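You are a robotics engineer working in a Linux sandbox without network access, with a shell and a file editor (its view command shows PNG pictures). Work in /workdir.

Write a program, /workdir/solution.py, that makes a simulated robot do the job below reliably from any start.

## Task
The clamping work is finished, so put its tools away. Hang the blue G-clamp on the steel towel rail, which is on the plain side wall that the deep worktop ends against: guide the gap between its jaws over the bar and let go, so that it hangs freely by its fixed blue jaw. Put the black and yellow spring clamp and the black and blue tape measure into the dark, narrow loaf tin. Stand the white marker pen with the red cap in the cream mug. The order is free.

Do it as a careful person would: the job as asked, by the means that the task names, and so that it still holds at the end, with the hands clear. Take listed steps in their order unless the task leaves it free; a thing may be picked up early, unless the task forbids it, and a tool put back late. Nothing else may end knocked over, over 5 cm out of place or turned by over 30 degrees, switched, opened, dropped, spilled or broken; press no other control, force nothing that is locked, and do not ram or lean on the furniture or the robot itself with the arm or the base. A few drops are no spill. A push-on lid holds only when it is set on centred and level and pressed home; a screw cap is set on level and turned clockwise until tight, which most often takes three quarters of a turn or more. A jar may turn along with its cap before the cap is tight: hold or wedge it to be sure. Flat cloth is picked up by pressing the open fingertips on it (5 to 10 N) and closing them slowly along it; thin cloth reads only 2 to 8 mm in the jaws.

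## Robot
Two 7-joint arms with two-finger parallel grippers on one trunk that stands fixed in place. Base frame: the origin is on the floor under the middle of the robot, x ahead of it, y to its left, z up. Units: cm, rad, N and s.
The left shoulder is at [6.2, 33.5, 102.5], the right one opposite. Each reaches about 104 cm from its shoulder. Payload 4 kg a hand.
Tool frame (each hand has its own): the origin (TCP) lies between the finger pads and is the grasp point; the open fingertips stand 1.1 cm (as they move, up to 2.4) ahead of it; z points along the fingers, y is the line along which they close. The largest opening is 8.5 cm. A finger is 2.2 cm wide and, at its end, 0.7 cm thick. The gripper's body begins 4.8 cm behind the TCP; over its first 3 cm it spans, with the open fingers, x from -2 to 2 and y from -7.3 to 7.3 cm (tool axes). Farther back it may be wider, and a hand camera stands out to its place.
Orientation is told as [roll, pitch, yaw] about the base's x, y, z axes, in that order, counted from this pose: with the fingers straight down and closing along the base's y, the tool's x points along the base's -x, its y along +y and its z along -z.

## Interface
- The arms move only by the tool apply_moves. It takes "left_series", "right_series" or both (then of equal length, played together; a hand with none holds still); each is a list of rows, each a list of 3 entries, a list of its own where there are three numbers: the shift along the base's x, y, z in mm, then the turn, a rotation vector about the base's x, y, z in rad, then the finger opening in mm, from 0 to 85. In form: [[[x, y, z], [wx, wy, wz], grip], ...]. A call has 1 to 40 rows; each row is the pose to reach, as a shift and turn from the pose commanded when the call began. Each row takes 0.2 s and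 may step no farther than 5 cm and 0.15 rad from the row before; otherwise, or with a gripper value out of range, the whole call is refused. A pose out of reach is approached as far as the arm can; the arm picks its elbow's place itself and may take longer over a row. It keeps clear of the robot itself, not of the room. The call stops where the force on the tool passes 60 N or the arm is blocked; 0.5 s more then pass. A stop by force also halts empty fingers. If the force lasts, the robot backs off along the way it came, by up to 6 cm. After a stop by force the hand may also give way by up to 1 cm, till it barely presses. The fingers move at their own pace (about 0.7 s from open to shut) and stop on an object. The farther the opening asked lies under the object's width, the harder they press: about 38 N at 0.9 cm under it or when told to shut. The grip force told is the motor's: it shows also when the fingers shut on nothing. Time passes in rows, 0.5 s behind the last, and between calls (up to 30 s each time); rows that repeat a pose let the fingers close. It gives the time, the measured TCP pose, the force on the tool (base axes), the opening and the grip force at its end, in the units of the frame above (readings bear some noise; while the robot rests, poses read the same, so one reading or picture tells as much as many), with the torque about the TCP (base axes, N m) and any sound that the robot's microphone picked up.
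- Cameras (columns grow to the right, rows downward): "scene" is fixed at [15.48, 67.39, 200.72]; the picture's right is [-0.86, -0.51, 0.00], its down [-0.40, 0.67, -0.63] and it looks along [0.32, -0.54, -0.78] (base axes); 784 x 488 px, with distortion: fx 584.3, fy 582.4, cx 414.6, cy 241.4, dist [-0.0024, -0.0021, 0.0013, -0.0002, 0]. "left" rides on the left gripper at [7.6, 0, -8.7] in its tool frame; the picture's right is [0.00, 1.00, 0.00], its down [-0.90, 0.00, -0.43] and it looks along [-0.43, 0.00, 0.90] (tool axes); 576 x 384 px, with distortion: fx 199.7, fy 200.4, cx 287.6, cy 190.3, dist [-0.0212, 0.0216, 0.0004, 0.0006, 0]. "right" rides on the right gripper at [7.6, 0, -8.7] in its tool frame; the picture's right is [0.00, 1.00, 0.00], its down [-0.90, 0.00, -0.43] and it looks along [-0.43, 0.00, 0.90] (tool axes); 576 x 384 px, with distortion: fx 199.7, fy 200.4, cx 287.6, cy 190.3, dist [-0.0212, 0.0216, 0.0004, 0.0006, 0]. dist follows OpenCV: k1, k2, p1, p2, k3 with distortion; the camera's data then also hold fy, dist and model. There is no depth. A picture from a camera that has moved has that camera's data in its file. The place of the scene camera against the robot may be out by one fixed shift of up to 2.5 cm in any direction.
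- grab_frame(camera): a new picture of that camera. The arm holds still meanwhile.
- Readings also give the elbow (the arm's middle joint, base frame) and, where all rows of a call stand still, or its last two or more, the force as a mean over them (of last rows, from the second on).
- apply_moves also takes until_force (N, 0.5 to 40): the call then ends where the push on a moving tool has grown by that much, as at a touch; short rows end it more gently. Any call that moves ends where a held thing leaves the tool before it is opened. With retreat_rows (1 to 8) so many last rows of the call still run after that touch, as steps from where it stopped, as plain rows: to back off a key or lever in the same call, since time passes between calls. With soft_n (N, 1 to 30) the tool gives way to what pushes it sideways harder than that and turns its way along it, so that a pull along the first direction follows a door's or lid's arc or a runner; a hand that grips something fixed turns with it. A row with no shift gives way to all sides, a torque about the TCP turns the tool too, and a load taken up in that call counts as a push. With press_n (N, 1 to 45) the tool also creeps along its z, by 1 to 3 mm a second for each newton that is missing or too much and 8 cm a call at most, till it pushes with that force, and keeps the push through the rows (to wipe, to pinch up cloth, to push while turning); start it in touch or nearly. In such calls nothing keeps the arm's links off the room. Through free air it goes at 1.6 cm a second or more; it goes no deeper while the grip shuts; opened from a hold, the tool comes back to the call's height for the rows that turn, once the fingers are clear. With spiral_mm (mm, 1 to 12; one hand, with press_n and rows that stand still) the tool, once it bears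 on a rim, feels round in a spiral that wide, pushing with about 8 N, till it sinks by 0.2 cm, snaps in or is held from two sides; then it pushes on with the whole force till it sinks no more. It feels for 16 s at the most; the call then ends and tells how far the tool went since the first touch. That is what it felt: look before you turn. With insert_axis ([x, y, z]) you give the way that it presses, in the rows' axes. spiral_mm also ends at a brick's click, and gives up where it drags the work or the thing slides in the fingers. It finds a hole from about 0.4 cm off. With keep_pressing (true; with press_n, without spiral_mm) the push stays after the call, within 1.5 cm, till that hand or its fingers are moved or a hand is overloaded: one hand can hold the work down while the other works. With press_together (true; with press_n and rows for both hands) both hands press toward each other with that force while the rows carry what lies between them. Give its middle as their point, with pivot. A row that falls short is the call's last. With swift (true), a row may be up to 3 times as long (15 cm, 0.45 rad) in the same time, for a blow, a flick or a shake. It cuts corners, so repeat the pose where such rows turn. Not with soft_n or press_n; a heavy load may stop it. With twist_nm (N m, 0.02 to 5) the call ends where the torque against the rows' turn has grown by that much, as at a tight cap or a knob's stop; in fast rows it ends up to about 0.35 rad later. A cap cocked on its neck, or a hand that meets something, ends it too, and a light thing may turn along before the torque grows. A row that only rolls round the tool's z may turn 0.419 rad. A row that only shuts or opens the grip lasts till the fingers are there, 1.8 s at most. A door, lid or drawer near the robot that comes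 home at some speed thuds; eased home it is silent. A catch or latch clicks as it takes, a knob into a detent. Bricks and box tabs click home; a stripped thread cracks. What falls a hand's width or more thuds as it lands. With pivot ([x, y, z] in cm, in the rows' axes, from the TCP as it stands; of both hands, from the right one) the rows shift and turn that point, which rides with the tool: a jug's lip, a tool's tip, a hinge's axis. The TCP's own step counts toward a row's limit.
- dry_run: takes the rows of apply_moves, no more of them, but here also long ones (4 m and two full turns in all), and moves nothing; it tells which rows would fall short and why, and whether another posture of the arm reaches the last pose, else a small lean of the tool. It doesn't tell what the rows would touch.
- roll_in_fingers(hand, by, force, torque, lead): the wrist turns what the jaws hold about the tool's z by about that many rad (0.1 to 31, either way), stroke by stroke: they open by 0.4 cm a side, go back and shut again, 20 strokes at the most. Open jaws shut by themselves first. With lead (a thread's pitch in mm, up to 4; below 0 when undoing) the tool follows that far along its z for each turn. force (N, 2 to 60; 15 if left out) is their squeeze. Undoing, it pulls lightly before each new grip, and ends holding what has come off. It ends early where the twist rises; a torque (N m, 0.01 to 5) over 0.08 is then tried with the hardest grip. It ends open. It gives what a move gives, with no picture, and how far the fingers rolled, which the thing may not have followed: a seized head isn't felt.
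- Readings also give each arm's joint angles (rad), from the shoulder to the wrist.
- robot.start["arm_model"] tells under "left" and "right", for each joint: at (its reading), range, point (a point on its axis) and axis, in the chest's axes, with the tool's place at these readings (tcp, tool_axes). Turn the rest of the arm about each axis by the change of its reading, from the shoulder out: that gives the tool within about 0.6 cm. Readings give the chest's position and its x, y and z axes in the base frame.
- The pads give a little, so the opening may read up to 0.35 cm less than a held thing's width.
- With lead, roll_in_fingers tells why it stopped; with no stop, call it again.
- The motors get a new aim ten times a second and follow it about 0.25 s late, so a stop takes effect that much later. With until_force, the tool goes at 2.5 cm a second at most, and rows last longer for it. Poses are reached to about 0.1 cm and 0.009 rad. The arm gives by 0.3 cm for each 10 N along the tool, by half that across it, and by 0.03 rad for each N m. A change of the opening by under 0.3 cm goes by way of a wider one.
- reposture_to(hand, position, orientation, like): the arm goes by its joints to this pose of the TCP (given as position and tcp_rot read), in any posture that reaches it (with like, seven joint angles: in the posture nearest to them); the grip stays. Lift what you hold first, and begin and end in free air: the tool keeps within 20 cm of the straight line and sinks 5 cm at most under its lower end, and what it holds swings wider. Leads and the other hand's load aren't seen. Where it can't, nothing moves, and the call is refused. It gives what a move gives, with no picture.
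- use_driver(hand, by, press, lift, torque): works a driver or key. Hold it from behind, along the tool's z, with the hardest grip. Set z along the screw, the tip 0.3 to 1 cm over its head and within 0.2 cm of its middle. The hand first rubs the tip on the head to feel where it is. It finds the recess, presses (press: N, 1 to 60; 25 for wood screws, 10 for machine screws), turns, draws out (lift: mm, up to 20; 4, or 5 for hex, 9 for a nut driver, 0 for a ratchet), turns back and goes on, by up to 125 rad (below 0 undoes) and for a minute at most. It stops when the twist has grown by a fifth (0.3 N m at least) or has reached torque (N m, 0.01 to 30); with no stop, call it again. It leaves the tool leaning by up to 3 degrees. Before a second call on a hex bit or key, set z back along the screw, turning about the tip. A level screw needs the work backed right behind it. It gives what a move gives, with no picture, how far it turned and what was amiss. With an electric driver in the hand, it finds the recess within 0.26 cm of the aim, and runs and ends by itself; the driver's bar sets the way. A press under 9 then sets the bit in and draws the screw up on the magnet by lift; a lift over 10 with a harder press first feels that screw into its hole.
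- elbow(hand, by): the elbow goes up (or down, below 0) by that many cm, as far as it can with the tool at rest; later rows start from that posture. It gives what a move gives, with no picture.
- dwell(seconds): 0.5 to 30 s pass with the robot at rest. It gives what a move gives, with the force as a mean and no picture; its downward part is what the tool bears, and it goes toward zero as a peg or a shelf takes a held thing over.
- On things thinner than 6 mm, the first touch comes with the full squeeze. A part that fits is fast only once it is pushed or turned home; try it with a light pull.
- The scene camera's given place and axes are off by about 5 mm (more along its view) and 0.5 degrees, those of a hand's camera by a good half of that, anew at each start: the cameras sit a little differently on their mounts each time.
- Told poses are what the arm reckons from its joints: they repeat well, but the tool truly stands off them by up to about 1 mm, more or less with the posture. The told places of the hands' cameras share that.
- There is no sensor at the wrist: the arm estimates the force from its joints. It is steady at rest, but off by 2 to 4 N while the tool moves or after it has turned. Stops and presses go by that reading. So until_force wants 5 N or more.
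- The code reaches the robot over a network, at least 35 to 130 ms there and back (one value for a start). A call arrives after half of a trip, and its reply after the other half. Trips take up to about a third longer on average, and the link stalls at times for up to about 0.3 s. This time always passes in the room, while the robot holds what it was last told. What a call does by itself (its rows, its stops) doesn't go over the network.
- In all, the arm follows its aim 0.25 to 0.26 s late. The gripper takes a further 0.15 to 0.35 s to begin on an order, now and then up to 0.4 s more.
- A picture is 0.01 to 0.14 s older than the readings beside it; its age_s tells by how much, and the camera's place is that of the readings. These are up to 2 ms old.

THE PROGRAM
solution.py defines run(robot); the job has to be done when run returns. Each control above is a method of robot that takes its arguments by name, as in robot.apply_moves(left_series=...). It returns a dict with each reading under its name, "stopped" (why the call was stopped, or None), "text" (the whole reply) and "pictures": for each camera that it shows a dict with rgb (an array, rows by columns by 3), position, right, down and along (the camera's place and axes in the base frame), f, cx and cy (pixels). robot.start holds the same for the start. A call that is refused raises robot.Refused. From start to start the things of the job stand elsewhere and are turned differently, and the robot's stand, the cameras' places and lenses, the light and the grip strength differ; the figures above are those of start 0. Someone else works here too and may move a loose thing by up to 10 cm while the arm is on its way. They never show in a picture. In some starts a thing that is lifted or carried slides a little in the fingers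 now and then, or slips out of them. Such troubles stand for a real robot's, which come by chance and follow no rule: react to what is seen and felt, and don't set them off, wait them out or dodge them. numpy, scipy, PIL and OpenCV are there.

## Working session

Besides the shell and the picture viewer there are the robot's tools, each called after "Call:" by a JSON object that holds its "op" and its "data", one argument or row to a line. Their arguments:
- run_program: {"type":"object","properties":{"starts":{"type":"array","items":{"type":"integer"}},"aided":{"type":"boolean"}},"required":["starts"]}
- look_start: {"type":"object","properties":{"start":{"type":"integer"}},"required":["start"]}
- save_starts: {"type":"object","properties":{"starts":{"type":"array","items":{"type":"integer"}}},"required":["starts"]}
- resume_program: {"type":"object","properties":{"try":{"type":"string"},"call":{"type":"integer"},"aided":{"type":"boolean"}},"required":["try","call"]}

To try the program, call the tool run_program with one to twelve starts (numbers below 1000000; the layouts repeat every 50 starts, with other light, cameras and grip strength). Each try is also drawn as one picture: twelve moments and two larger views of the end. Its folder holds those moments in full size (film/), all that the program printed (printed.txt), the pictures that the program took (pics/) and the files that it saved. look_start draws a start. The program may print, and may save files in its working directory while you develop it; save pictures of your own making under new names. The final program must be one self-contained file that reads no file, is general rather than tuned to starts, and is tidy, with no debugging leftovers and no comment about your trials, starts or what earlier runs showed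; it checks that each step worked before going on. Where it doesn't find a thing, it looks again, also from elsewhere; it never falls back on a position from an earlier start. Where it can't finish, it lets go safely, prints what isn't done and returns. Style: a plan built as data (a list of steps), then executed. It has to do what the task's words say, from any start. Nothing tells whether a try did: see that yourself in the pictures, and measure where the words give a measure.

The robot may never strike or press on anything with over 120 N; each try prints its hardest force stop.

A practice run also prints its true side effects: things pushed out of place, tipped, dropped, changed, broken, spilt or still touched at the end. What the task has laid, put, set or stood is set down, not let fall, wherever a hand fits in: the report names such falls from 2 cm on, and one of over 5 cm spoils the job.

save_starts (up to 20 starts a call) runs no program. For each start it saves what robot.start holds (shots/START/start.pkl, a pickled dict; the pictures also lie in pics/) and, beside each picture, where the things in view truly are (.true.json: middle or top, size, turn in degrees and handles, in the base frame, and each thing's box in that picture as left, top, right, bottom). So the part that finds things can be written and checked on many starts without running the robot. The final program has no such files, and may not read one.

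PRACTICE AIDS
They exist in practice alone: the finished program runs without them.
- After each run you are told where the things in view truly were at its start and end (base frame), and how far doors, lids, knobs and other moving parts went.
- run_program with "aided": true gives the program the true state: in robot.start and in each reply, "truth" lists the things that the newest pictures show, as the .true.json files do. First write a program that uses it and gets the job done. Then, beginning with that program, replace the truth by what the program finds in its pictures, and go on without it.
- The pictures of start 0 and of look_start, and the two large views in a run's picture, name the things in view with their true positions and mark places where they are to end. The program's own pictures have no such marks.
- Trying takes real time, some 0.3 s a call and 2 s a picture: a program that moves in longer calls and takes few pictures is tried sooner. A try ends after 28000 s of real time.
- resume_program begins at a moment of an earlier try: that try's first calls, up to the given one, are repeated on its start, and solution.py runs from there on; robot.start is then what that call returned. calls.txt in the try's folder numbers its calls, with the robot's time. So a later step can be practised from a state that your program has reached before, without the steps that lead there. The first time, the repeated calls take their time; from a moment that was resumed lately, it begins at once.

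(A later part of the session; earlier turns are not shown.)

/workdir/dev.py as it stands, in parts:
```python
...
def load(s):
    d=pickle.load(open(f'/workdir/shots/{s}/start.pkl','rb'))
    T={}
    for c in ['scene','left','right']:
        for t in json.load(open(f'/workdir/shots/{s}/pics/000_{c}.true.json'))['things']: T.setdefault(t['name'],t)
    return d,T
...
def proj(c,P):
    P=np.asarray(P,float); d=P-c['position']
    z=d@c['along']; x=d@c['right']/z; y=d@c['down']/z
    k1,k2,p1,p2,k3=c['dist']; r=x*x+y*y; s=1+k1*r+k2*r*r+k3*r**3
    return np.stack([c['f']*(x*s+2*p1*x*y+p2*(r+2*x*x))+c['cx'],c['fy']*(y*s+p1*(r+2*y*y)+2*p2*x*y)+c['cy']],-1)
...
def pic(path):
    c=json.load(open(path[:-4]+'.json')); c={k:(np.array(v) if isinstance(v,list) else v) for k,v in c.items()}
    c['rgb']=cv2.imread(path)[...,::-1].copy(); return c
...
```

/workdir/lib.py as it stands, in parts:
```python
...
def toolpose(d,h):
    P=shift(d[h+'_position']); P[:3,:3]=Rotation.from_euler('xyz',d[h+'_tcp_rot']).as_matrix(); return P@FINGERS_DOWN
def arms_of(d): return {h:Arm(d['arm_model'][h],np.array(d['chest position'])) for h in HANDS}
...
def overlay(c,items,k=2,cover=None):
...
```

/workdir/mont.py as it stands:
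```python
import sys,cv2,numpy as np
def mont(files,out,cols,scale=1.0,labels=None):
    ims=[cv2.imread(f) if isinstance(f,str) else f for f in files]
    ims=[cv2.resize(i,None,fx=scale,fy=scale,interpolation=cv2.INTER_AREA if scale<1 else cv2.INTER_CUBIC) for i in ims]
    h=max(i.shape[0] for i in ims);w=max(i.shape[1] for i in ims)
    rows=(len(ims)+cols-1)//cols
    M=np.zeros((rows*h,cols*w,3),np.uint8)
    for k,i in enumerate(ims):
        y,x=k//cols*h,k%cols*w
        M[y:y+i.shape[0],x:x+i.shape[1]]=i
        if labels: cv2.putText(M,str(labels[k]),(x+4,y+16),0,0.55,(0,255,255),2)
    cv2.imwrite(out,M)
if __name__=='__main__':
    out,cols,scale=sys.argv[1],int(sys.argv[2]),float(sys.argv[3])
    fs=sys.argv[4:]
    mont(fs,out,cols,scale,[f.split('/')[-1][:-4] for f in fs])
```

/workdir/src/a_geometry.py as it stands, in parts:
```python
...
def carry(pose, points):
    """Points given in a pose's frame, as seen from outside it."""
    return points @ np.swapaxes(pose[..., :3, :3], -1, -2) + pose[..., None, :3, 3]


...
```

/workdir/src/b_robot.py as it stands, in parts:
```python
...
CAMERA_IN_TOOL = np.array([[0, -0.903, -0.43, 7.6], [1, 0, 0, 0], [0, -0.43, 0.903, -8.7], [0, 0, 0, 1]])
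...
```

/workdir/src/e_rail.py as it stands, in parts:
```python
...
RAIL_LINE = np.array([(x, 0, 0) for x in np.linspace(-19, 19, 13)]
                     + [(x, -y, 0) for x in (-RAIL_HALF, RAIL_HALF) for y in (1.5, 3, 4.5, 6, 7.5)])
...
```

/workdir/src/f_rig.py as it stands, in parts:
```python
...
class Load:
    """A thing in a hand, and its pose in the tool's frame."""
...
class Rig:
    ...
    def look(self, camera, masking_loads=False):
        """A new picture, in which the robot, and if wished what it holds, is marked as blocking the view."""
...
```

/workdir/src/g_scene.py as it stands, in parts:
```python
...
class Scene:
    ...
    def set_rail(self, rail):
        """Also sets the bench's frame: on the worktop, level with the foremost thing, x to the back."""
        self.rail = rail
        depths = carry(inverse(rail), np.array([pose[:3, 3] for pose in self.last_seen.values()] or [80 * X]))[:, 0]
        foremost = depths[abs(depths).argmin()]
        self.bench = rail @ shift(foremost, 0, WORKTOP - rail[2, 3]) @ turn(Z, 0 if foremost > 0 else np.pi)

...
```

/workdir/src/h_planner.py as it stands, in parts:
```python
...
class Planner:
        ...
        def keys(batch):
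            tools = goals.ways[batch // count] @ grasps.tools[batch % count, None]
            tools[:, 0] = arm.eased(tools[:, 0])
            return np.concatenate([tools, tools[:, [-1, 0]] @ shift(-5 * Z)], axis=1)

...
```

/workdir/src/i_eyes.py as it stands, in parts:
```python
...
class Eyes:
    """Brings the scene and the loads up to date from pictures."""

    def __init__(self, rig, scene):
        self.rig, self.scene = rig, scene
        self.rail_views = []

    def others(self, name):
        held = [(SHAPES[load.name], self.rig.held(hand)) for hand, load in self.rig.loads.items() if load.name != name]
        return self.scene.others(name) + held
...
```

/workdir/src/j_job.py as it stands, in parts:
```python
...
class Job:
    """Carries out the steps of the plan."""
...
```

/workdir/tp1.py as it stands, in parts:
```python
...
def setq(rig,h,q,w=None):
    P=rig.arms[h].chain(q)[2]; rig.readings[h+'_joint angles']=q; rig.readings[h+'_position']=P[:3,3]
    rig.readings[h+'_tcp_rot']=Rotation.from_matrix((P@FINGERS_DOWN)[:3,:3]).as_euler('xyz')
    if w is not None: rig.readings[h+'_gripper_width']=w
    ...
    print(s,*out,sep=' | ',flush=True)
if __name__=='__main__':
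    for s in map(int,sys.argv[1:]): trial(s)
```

View /workdir/runs/008_start29/film.png

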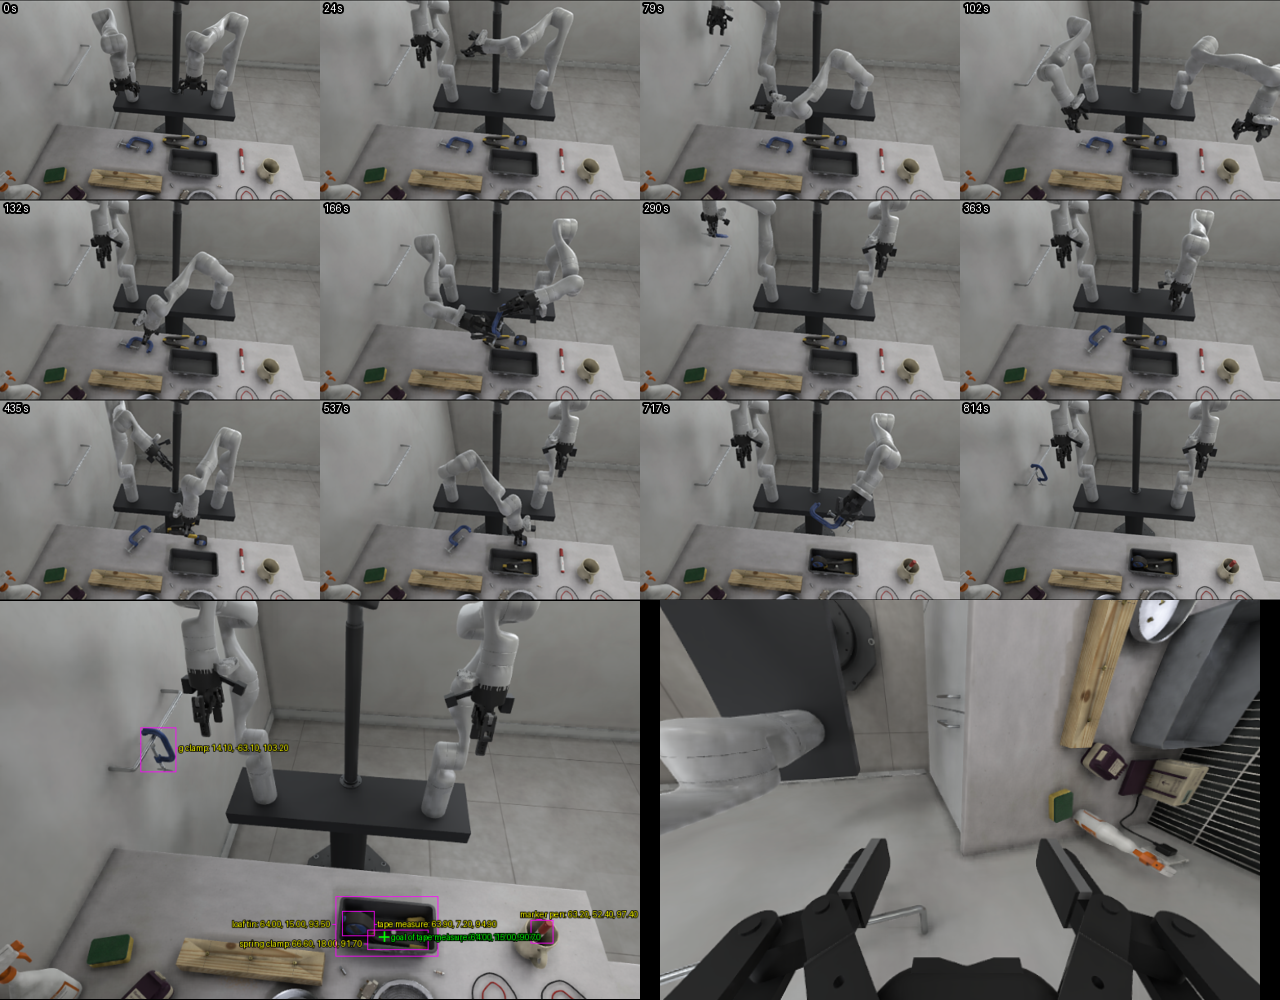

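```bash
cd /workdir; cat > tr.sh <<'E'
#!/bin/bash
# tr.sh run [from] [to]
grep -v "viewpoint\|  spot\| look #\|scan #" runs/$1*/trace.txt | awk -v a=${2:-0} -v b=${3:-9999} '$1>=a && $1<=b' | cut -c1-200 | awk '/repost/{n++; last=$0; next} {if(n){print last, "x" n; n=0} print}' | sed 's/  */ /g; s/apply_/mv/'
E
chmod +x tr.sh; ./tr.sh 008 451 900
cat > ov.py <<'E'
from lib import *
import os
class Run:
    def __init__(s,r):
        s.dir=sorted(glob.glob(f'/workdir/runs/{r}*'))[-1]; s.recs=pickle.load(open(s.dir+'/recs.pkl','rb')); s.start=pickle.load(open(s.dir+'/start.pkl','rb'))
        fs=sorted(f for f in os.listdir(s.dir+'/pics') if f.endswith('png') and not f.startswith('000'))
        fs.sort(key=lambda f:int(f.split('_')[0]))
        calls=[l.split() for l in open(s.dir+'/calls.txt')]
        by={}
        for f in fs: by.setdefault(int(f.split('_')[0]),[]).append(f)
        s.files=[]; k=0; keys=sorted(by)
        for rec in s.recs:
            while not (len(by[keys[k]])==1 and rec['camera'] in by[keys[k]][0] and s._near(by[keys[k]][0],rec)): k+=1
            s.files.append(s.dir+'/pics/'+by[keys[k]][0]); k+=1
    def _near(s,f,rec):
        if rec['camera']=='scene': return True
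        c=json.load(open(s.dir+'/pics/'+f[:-4]+'.json')); return np.linalg.norm((toolpose(rec['before']['readings'],rec['camera'])@CAMERA_IN_TOOL)[:3,3]-c['position'])<1.5
    def data(s,i):
        c=pic(s.files[i])
        return c
    def job(s,i,when='before'):
        st=s.recs[i][when]; me=s
        class R:
            Refused=RuntimeError; start=s.start; idx=i
            def grab_frame(r,camera): return {'pictures':{camera:me.data(r.idx)}}
        j=Job(R()); j.rig.readings.update(st['readings']); j.scene.poses=dict(st['poses']); j.scene.last_seen=dict(st['poses']); j.scene.spare_places=dict(st['poses']); j.scene.homes=dict(st['homes']); j.rig.scene_shift=st['shift']
        if st['rail'] is not None: j.scene.set_rail(st['rail'])
        j.rig.loads={h:Load(n,P.copy()) for h,(n,P) in st['loads'].items()}
        for h,l in j.rig.loads.items(): j.scene.spare_places.setdefault(l.name,None)
        return j
    def picture(s,j,i):
        j.rig.robot.idx=i; p=j.rig.look(s.recs[i]['camera'],**s.recs[i]['options']); p.tag=str(i); return p
    def draw(s,i,extra=(),k=1,plain=False):
        rec=s.recs[i]; c=s.data(i); items=[]
        if rec['camera']=='scene': c['position']=c['position']+rec['before']['shift']
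        nxt=i
        while nxt+1<len(s.recs) and s.recs[nxt+1]['before']['readings']['time_s']==rec['before']['readings']['time_s'] and s.recs[nxt+1]['camera']!=rec['camera'] and nxt==i: nxt+=1
        for st,col in ((rec['before'],(0,0,255)),(s.recs[nxt].get('after',rec['before']),(0,255,0))):
            if plain: break
            items+=[(n,P,col) for n,P in st['poses'].items()]
            items+=[(n,toolpose(rec['before']['readings'],h)@P,col) for h,(n,P) in st['loads'].items() if h in rec['before']['loads']]
        im=overlay(c,items+list(extra),k)
        R=rec.get('after',rec['before'])['rail']
        if R is not None and not plain:
            W=carry(R,RAIL_LINE); W=W[(W-c['position'])@c['along']>2]
            for u,v in np.clip(proj(c,W),-999,2999): cv2.circle(im,(int(u*k),int(v*k)),2,(0,255,255),-1)
        cv2.putText(im,'%d%s'%(i,rec['camera'][0]),(4,18),0,.6,(255,255,255),2); return cv2.resize(im,(576*k,384*k))
def sheet(ims,cols=3,out='view/o.png'):
    ims=list(ims); ims+=[0*ims[0]]*(-len(ims)%cols); cv2.imwrite(out,np.vstack([np.hstack(ims[i:i+cols]) for i in range(0,len(ims),cols)]))
if __name__=='__main__':
    r=Run(sys.argv[1]); ids=list(map(int,sys.argv[2:])); sheet([r.draw(i) for i in ids],3 if len(ids)>4 else 2)
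E
python ov.py 008 11 12 13 14 19 20 21 22 39
```

```text
 451.0 repost l (65.3 19.3 108.2 y-98) w1.60 F [-3. 0. -2.] x1
 451.0 fit_load #39l #40r d0.23 at[-2.2 2.6 0.6] z[ 0.01 0.18 -0.98] y[-0.23 -0.96 -0.18]
 451.0 confirm #39l loaf tin False
 451.0 confirm #40r loaf tin True
 451.0 !!!!! put the spring clamp into the loaf tin: the loaf tin is no longer where it was
 469.9 repost r (30.9 -32.9 130.6 y91) w8.50 F [ 0. -3. 0.] x5
 469.9 fit_load #43l d1.27 at[-2.5 2.5 1. ] z[-0.02 0.08 -1. ] y[-0.22 -0.97 -0.07]
 469.9 PLACE loaf tin left c1.9 lean25 w1.6 (64.0 17.4 93.0 y-86)
 471.7 mv r (30.9 -32.9 130.6 y91) w8.50 F [ 0. -2. 1.] 
 478.1 repost r (34.1 9.6 112.2 y166) w8.50 F [-0. -2. 0.] x2
 478.1 PLACE loaf tin left c2.0 lean25 w1.6 (64.0 17.4 93.0 y-86)
 484.6 repost l (65.4 19.2 108.5 y-98) w1.60 F [-1. 2. -3.] x2
 484.6 fit_load #45l #46r d1.06 at[-2.2 2.5 0.1] z[-0. 0.09 -1. ] y[-0.23 -0.97 -0.08]
 484.6 confirm #45l loaf tin None
 484.6 confirm #46r loaf tin True
 484.6 PLACE loaf tin left c2.3 lean25 w1.6 (64.0 17.4 93.0 y-86)
 486.6 mv l (65.6 19.3 107.6 y-98) w1.60 F [-1. 2. -2.] 
 490.1 mv l (65.6 19.2 100.5 y-99) w1.60 F [-1. -1. -0.] 
 491.6 mv l (65.6 19.2 98.1 y-99) w1.60 F [-0. 0. 0.] 
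 495.6 mv l (65.8 19.3 95.2 y-98) w1.60 F [3. 2. 2.] 
 495.6 confirm #47l loaf tin None
 495.6 confirm #48r loaf tin True
 498.4 mv l (65.8 19.3 95.1 y-98) w3.60 F [ 2. 0. -1.] 
 501.6 mv l (63.6 18.0 112.0 y-99) w3.60 F [ 1. 2. -3.] 
 503.1 mv l (63.6 18.1 112.0 y-99) w8.48 F [ 0. 1. -2.] 
 504.1 mv r (34.1 9.6 112.3 y166) w8.50 F [ 0. -2. -1.] 
 507.2 repost l (65.6 20.8 111.3 y-70) w8.48 F [ 1. -1. -0.] x1
 507.2 at_home #49l spring clamp True (64.7 17.5 91.7 y-87) (64.7 17.5 91.7 y-87) m0.96 v0.62 o0.27
 507.2 ===== True
 507.2 ===== put the tape measure into the loaf tin
 509.3 mv l (65.6 20.8 111.2 y-70) w8.48 F [ 1. -1. -0.] 
 510.2 mv r (34.1 9.6 112.3 y166) w8.50 F [ 0. -2. -1.] 
 518.9 repost l (30.9 32.9 130.6 y-91) w8.48 F [ 2. -1. -1.] x4
 518.9 PICK tape measure right c1.7 lean15 w3.7 at[-0.2 -0. -0.1] z[-0.26 -0. -0.97] y[-0. 1. 0.]
 526.9 repost r (49.3 18.9 106.7 y87) w8.50 F [ 0. -1. 0.] x2
 531.7 mv r (49.4 17.4 99.5 y91) w8.50 F [-1. 0. 2.] 
 531.7 confirm #51r tape measure True
 533.5 mv r (49.4 17.4 99.5 y91) w5.73 F [-1. 1. 2.] 
 536.6 mv r (49.2 18.6 94.7 y91) w5.73 F [ 2. -2. 0.] 
 538.0 mv r (49.3 18.5 94.7 y91) w3.20 F [ 1. -2. -0.] 
 540.2 mv r (49.3 18.6 106.6 y91) w3.20 F [ 1. -1. -6.] 
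 540.2 fit_load #52r d0.75 at[-0.4 0. -0.1] z[-0.11 0.05 -0.99] y[0. 1. 0.05]
 540.2 PLACE loaf tin right c1.1 lean18 w3.2 (64.0 7.8 95.1 y-90)
 542.2 mv l (31.0 32.9 130.6 y-91) w8.48 F [ 1. 1. -1.] 
 546.9 repost l (38.4 27.7 116.3 y-13) w8.48 F [ 1. -1. -3.] x1
 546.9 PLACE loaf tin right c1.1 lean18 w3.2 (64.0 7.8 95.1 y-90)
 550.7 repost r (64.0 7.7 108.5 y91) w3.20 F [-1. -1. -4.] x2
 550.7 fit_load #54l #55r d0.56 at[-0.1 0. -0.2] z[-0.04 0.04 -1. ] y[0. 1. 0.04]
 550.7 confirm #54l loaf tin True
 550.7 confirm #55r loaf tin True
 550.7 PLACE loaf tin right c1.1 lean14 w3.2 (64.0 7.8 95.1 y-90)
 553.4 mv r (63.8 7.5 108.3 y92) w3.20 F [ 0. -0. -3.] 
 556.7 mv r (64.0 7.7 101.4 y89) w3.20 F [-0. -2. -3.] 
 558.3 mv r (63.9 7.5 98.8 y89) w3.20 F [-0. 1. -3.] 
 560.9 mv r (63.9 7.6 97.5 y89) w3.20 F [ 1. -0. -2.] stopped in row 10 (right hand): the force on the tool changed by as much as was asked; the commanded pose now lies on the row's line, as fa
 560.9 confirm #56l loaf tin True
 560.9 confirm #57r loaf tin None
 562.7 mv r (63.9 7.6 97.5 y89) w5.25 F [ 1. -1. -1.] 
 565.7 mv r (63.1 5.9 112.9 y92) w5.25 F [ 2. -0. 0.] 
 566.6 mv l (38.4 27.6 116.3 y-13) w8.48 F [ 1. -1. -2.] 
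 568.0 mv r (63.1 6.0 112.9 y92) w8.50 F [ 2. -1. 1.] 
 571.9 repost r (57.0 9.3 110.5 y55) w8.50 F [-0. 1. -0.] x1
 571.9 at_home #58r tape measure True (63.8 5.6 93.7 y-94) (64.2 4.7 92.1 y-93) m0.34 v0.62 o0.01
 571.9 ===== True
 571.9 ===== stand the marker pen in the mug
 574.1 mv l (38.4 27.6 116.3 y-13) w8.48 F [ 1. -2. -2.] 
 575.1 mv r (57.0 9.3 110.5 y55) w8.50 F [-1. 1. -0.] 
 584.4 repost l (30.9 32.8 130.6 y-91) w8.48 F [ 1. 0. -1.] x3
 584.4 PICK marker pen left c1.0 lean0 w1.8 at[4.6 0. 0.3] z[ 0. 0. -1.] y[-0. 1. 0.]
 590.1 repost l (53.0 41.5 104.7 y-1) w8.48 F [-0. 1. -1.] x2
 594.2 mv l (53.0 41.7 97.7 y-2) w8.48 F [2. 0. 1.] 
 594.2 confirm #60l marker pen True
 596.1 mv l (53.0 41.7 97.7 y-2) w3.84 F [2. 0. 1.] 
 599.2 mv l (53.0 41.7 92.7 y-2) w3.84 F [-2. -1. -2.] 
 600.6 mv l (53.0 41.7 92.7 y-2) w2.00 F [-2. -1. -1.] 
 602.7 !!!!! stand the marker pen in the mug: the marker pen left the fingers
 604.5 mv l (53.0 41.7 101.6 y-2) w8.50 F [-1. -2. -2.] 
 605.5 mv r (30.9 -32.8 130.6 y91) w8.50 F [ 1. -0. 0.] 
 607.7 repost l (63.4 51.5 114.9 y35) w8.50 F [-1. -1. -2.] x1
 607.7 at_home #61l marker pen False None (63.9 54.5 97.4 y62) m0.00 v0.43 o-0.49
 611.1 repost l (58.7 40.1 111.0 y45) w8.50 F [-1. 0. -1.] x1
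 611.1 at_home #62l marker pen False None (89.3 89.9 37.5 y-90) m-0.04 v0.53 o-0.20
 615.4 repost l (54.9 36.1 112.7 y54) w8.50 F [-1. -0. -3.] x1
 617.1 mv l (54.9 36.1 112.7 y54) w8.50 F [-1. -0. -3.] 
 618.1 mv r (30.9 -32.8 130.6 y91) w8.50 F [ 0. -2. -0.] 
 627.6 repost l (31.0 32.8 130.6 y-91) w8.50 F [-0. -1. -1.] x3
 627.6 PICK marker pen left c1.0 lean15 w1.8 at[4.7 0. 0.5] z[-0.26 -0. -0.97] y[-0. 1. 0.]
 632.9 repost l (52.2 41.8 104.8 y-5) w8.50 F [-1. -3. -0.] x2
 637.2 mv l (50.8 42.0 97.8 y-4) w8.50 F [-0. 3. 0.] 
 637.2 confirm #66l marker pen True
 639.3 mv l (50.8 42.0 97.8 y-4) w3.76 F [-0. 3. -0.] 
 642.5 mv l (52.1 41.9 92.8 y-4) w3.76 F [-1. -3. -0.] 
 644.0 mv l (52.1 41.9 92.9 y-4) w1.92 F [-1. -3. -1.] 
 646.6 mv l (52.1 41.8 104.9 y-4) w1.92 F [ 0. -3. -1.] 
 646.6 fit_load #67l d0.00 at[4.7 0. 0.5] z[-0.26 -0. -0.97] y[-0. 1. 0.]
 646.6 PLACE mug left c0.4 lean75 w1.9 (63.2 52.5 97.4 y77)
 648.3 mv r (30.9 -32.8 130.6 y91) w8.50 F [ 1. -1. -0.] 
 648.3 PLACE mug left c0.4 lean75 w1.9 (63.2 52.5 97.4 y77)
 655.8 repost l (62.7 50.6 114.5 y-104) w1.92 F [ 0. -0. -1.] x2
 655.8 fit_load #68l #69r d0.68 at[ 4.5 -0. 1.1] z[-0.22 -0.01 -0.98] y[ 0.01 1. -0.01]
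 655.8 confirm #68l mug None
 655.8 confirm #69r mug None
 655.8 PLACE mug left c0.2 lean77 w1.9 (63.2 52.5 97.4 y46)
 658.9 repost l (61.9 50.4 114.3 y-122) w1.92 F [ 0. 1. -0.] x2
 658.9 fit_load #70l #71r d0.00 at[ 4.5 -0. 1.1] z[-0.22 -0.01 -0.98] y[ 0.01 1. -0.01]
 658.9 confirm #70l mug None
 658.9 confirm #71r mug None
 658.9 PLACE mug left c0.2 lean77 w1.9 (63.2 52.5 97.4 y46)
 661.2 mv l (61.9 50.3 111.8 y-123) w1.92 F [-0. -0. -0.] 
 664.0 mv l (61.9 50.3 106.3 y-123) w1.92 F [-1. 0. -1.] 
 668.9 mv l (61.9 50.3 102.7 y-122) w1.92 F [ 2. -0. 1.] stopped in row 22 (left hand): the force on the tool changed by as much as was asked; the commanded pose now lies on the row's line, as
 668.9 confirm #72l mug True
 668.9 confirm #73r mug None
 670.8 mv l (61.9 50.3 102.7 y-122) w3.92 F [ 2. -1. -0.] 
 673.8 mv l (59.5 46.1 115.3 y-122) w3.92 F [ 2. -0. -1.] 
 675.7 mv l (59.5 46.2 115.3 y-122) w8.50 F [ 1. -0. -1.] 
 676.7 mv r (30.9 -32.8 130.6 y91) w8.50 F [-0. -0. -0.] 
 681.6 repost l (63.2 55.5 118.1 y-43) w8.50 F [ 1. -1. -2.] x2
 681.6 at_home #74l marker pen True (63.3 52.4 95.9 y119) (63.3 52.4 95.9 y119) m0.32 v0.91 o0.18
 681.6 ===== True
 681.6 ===== take the hands clear
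 685.6 repost l (30.9 32.8 130.5 y-91) w8.50 F [ 3. -3. 0.] x2
 685.6 ===== True
 685.6 ===== hang the G-clamp on the towel rail
 686.5 mv l (31.0 32.8 130.6 y-91) w8.50 F [ 2. -3. 0.] 
 687.5 mv r (30.9 -32.8 130.6 y91) w8.50 F [-0. 1. -1.] 
 687.5 PICK G-clamp left c4.9 lean30 w2.2 at[-3.6 -0.1 0.3] z[-0. 0.5 -0.87] y[1. 0. 0.]
 696.9 repost l (54.2 -18.3 104.8 y-130) w8.50 F [ 3. -4. -2.] x3
 701.5 mv l (55.6 -16.6 97.3 y-124) w8.50 F [-2. 0. 1.] 
 701.5 confirm #76l G-clamp True
 703.4 mv l (55.6 -16.6 97.3 y-124) w4.24 F [-2. -0. 1.] 
 706.6 mv l (54.1 -18.8 93.0 y-124) w4.24 F [-0. 0. 1.] 
 708.1 mv l (54.1 -18.8 92.9 y-124) w2.24 F [-1. -0. 1.] 
 710.5 mv l (54.2 -18.8 104.9 y-129) w2.21 F [ 1. -1. -4.] 
 710.5 fit_load #77l d1.20 at[-3.6 -0.3 0.9] z[-0. 0.59 -0.81] y[ 1. -0. 0.]
 710.5 PLACE towel rail None 
 710.5 HANDOVER at[ 3. 3.4 -0. ] z[-0.97 -0.26 -0. ] y[-0. 0. -1.]
 711.8 mv r (30.9 -32.8 130.6 y91) w8.50 F [ 1. -2. -0.] 
 722.6 repost r (56.8 -1.6 128.2 y-11) w8.50 F [ 2. -1. -3.] x4
 722.6 fit_load #78l #79r d0.44 at[-3.6 -0.3 1.2] z[-0. 0.55 -0.83] y[ 1. 0. -0.]
 724.8 mv r (56.8 -1.6 128.1 y-11) w4.00 F [ 2. -1. -2.] 
 725.5 mv r (56.8 -1.8 128.0 y-10) w4.00 F [0. 1. 0.] 
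 729.3 mv r (58.6 5.8 125.8 y-10) w4.00 F [-1. -3. 1.] 
 730.9 mv r (58.6 5.9 126.1 y-10) w1.41 F [1. 1. 4.] 
 732.7 mv l (57.7 15.4 125.1 y-14) w4.19 F [ 0. -1. 2.] 
 734.5 mv l (53.6 19.3 131.1 y-13) w4.19 F [-1. 0. 1.] 
 739.3 repost l (30.9 32.9 130.6 y-91) w4.19 F [0. 1. 1.] x2
 739.3 fit_load #80r d3.22 at[ 2.9 2.9 -0.1] z[-1. -0.03 -0.04] y[ 0.04 0.05 -1. ]
 739.3 PLACE towel rail None 
 739.3 HANDOVER at[-3.3 1. -0. ] z[-0. -1. -0.] y[ 0. -0. 1.]
 741.3 mv l (31.0 32.9 130.6 y-91) w8.50 F [-0. 1. 1.] 
 752.9 repost l (42.0 1.8 129.6 y-116) w8.50 F [-0. 0. 1.] x4
 752.9 fit_load #81l #82r d1.95 at[3.7 3.8 0. ] z[-0.99 -0.11 -0.01] y[ 0.01 -0.01 -1. ]
 755.1 mv l (42.0 1.8 129.7 y-116) w3.97 F [ 0. -0. 1.] 
 756.0 mv l (42.2 1.8 129.2 y-114) w3.97 F [-1. -0. -1.] 
 759.8 mv l (46.5 -2.9 124.3 y-114) w3.97 F [-1. 0. 0.] 
 761.4 mv l (46.5 -2.9 124.4 y-114) w1.20 F [ 2. -1. 1.] 
 763.0 mv l (46.5 -3.0 124.3 y-114) w3.97 F [ 0. -0. 1.] 
 763.0 !!!!! hang the G-clamp on the towel rail: the fingers shut to 1.2 cm where the G-clamp should be 2.0 cm wide
 765.1 mv l (42.0 1.9 129.7 y-116) w3.97 F [ 1. 0. -0.] 
 769.4 repost l (31.0 32.9 130.6 y-91) w3.97 F [ 1. 3. -1.] x2
 769.4 fit_load #83r d0.00 at[3.7 3.8 0. ] z[-0.99 -0.11 -0.01] y[ 0.01 -0.01 -1. ]
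 769.4 PLACE towel rail right c1.7 lean0 w1.4 (19.6 -63.0 103.1 y-92)
 771.6 mv l (31.0 32.9 130.6 y-91) w8.50 F [ 1. 3. -0.] 
 778.7 repost l (19.4 -20.0 113.8 y-31) w8.50 F [ 1. -1. 0.] x2
 778.7 PLACE towel rail right c1.8 lean0 w1.4 (14.6 -62.7 103.1 y-92)
 785.5 repost r (15.0 -49.9 111.3 y87) w1.41 F [-1. -1. -4.] x3
 785.5 fit_load #85l #86r d0.86 at[4.1 3.3 0.1] z[-0.99 -0.1 0.01] y[-0. -0.05 -1. ]
 785.5 PLACE towel rail right c2.0 lean0 w1.4 (14.6 -62.7 103.1 y-92)
 787.0 mv r (15.1 -50.5 111.7 y84) w1.41 F [-2. 0. -4.] 
 788.7 mv r (15.0 -53.4 111.3 y84) w1.41 F [-2. -2. -5.] 
 792.0 mv r (14.6 -60.1 110.6 y84) w1.41 F [ 2. 2. -4.] 
 794.3 mv r (14.6 -60.0 109.5 y84) w1.41 F [ 1. -0. -4.] stopped in row 9 (right hand): the force on the tool changed by as much as was asked; the commanded pose now lies on the row's line, as 
 795.9 mv r (14.6 -60.0 109.4 y84) w3.44 F [ 0. -1. 0.] 
 798.7 mv r (15.1 -50.4 116.6 y84) w3.44 F [ 1. -3. 0.] 
 799.6 mv l (19.5 -20.0 113.8 y-31) w8.50 F [ 1. -0. -0.] 
 801.4 mv r (15.1 -50.5 116.6 y84) w8.50 F [ 1. -2. 1.] 
 805.2 repost l (27.0 -41.7 105.4 y-63) w8.50 F [2. 0. 0.] x1
 805.2 at_home #89l G-clamp True (13.6 -63.6 102.5 y-34) (13.6 -63.6 102.5 y-34) m0.88 v1.00 o0.55
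 805.2 ===== True
 805.2 ===== take the hands clear
 814.1 repost r (31.0 -32.8 130.6 y91) w8.50 F [-1. -3. -1.] x4
 814.1 ===== True
 814.1 !!!!! All the tools are put away.
```

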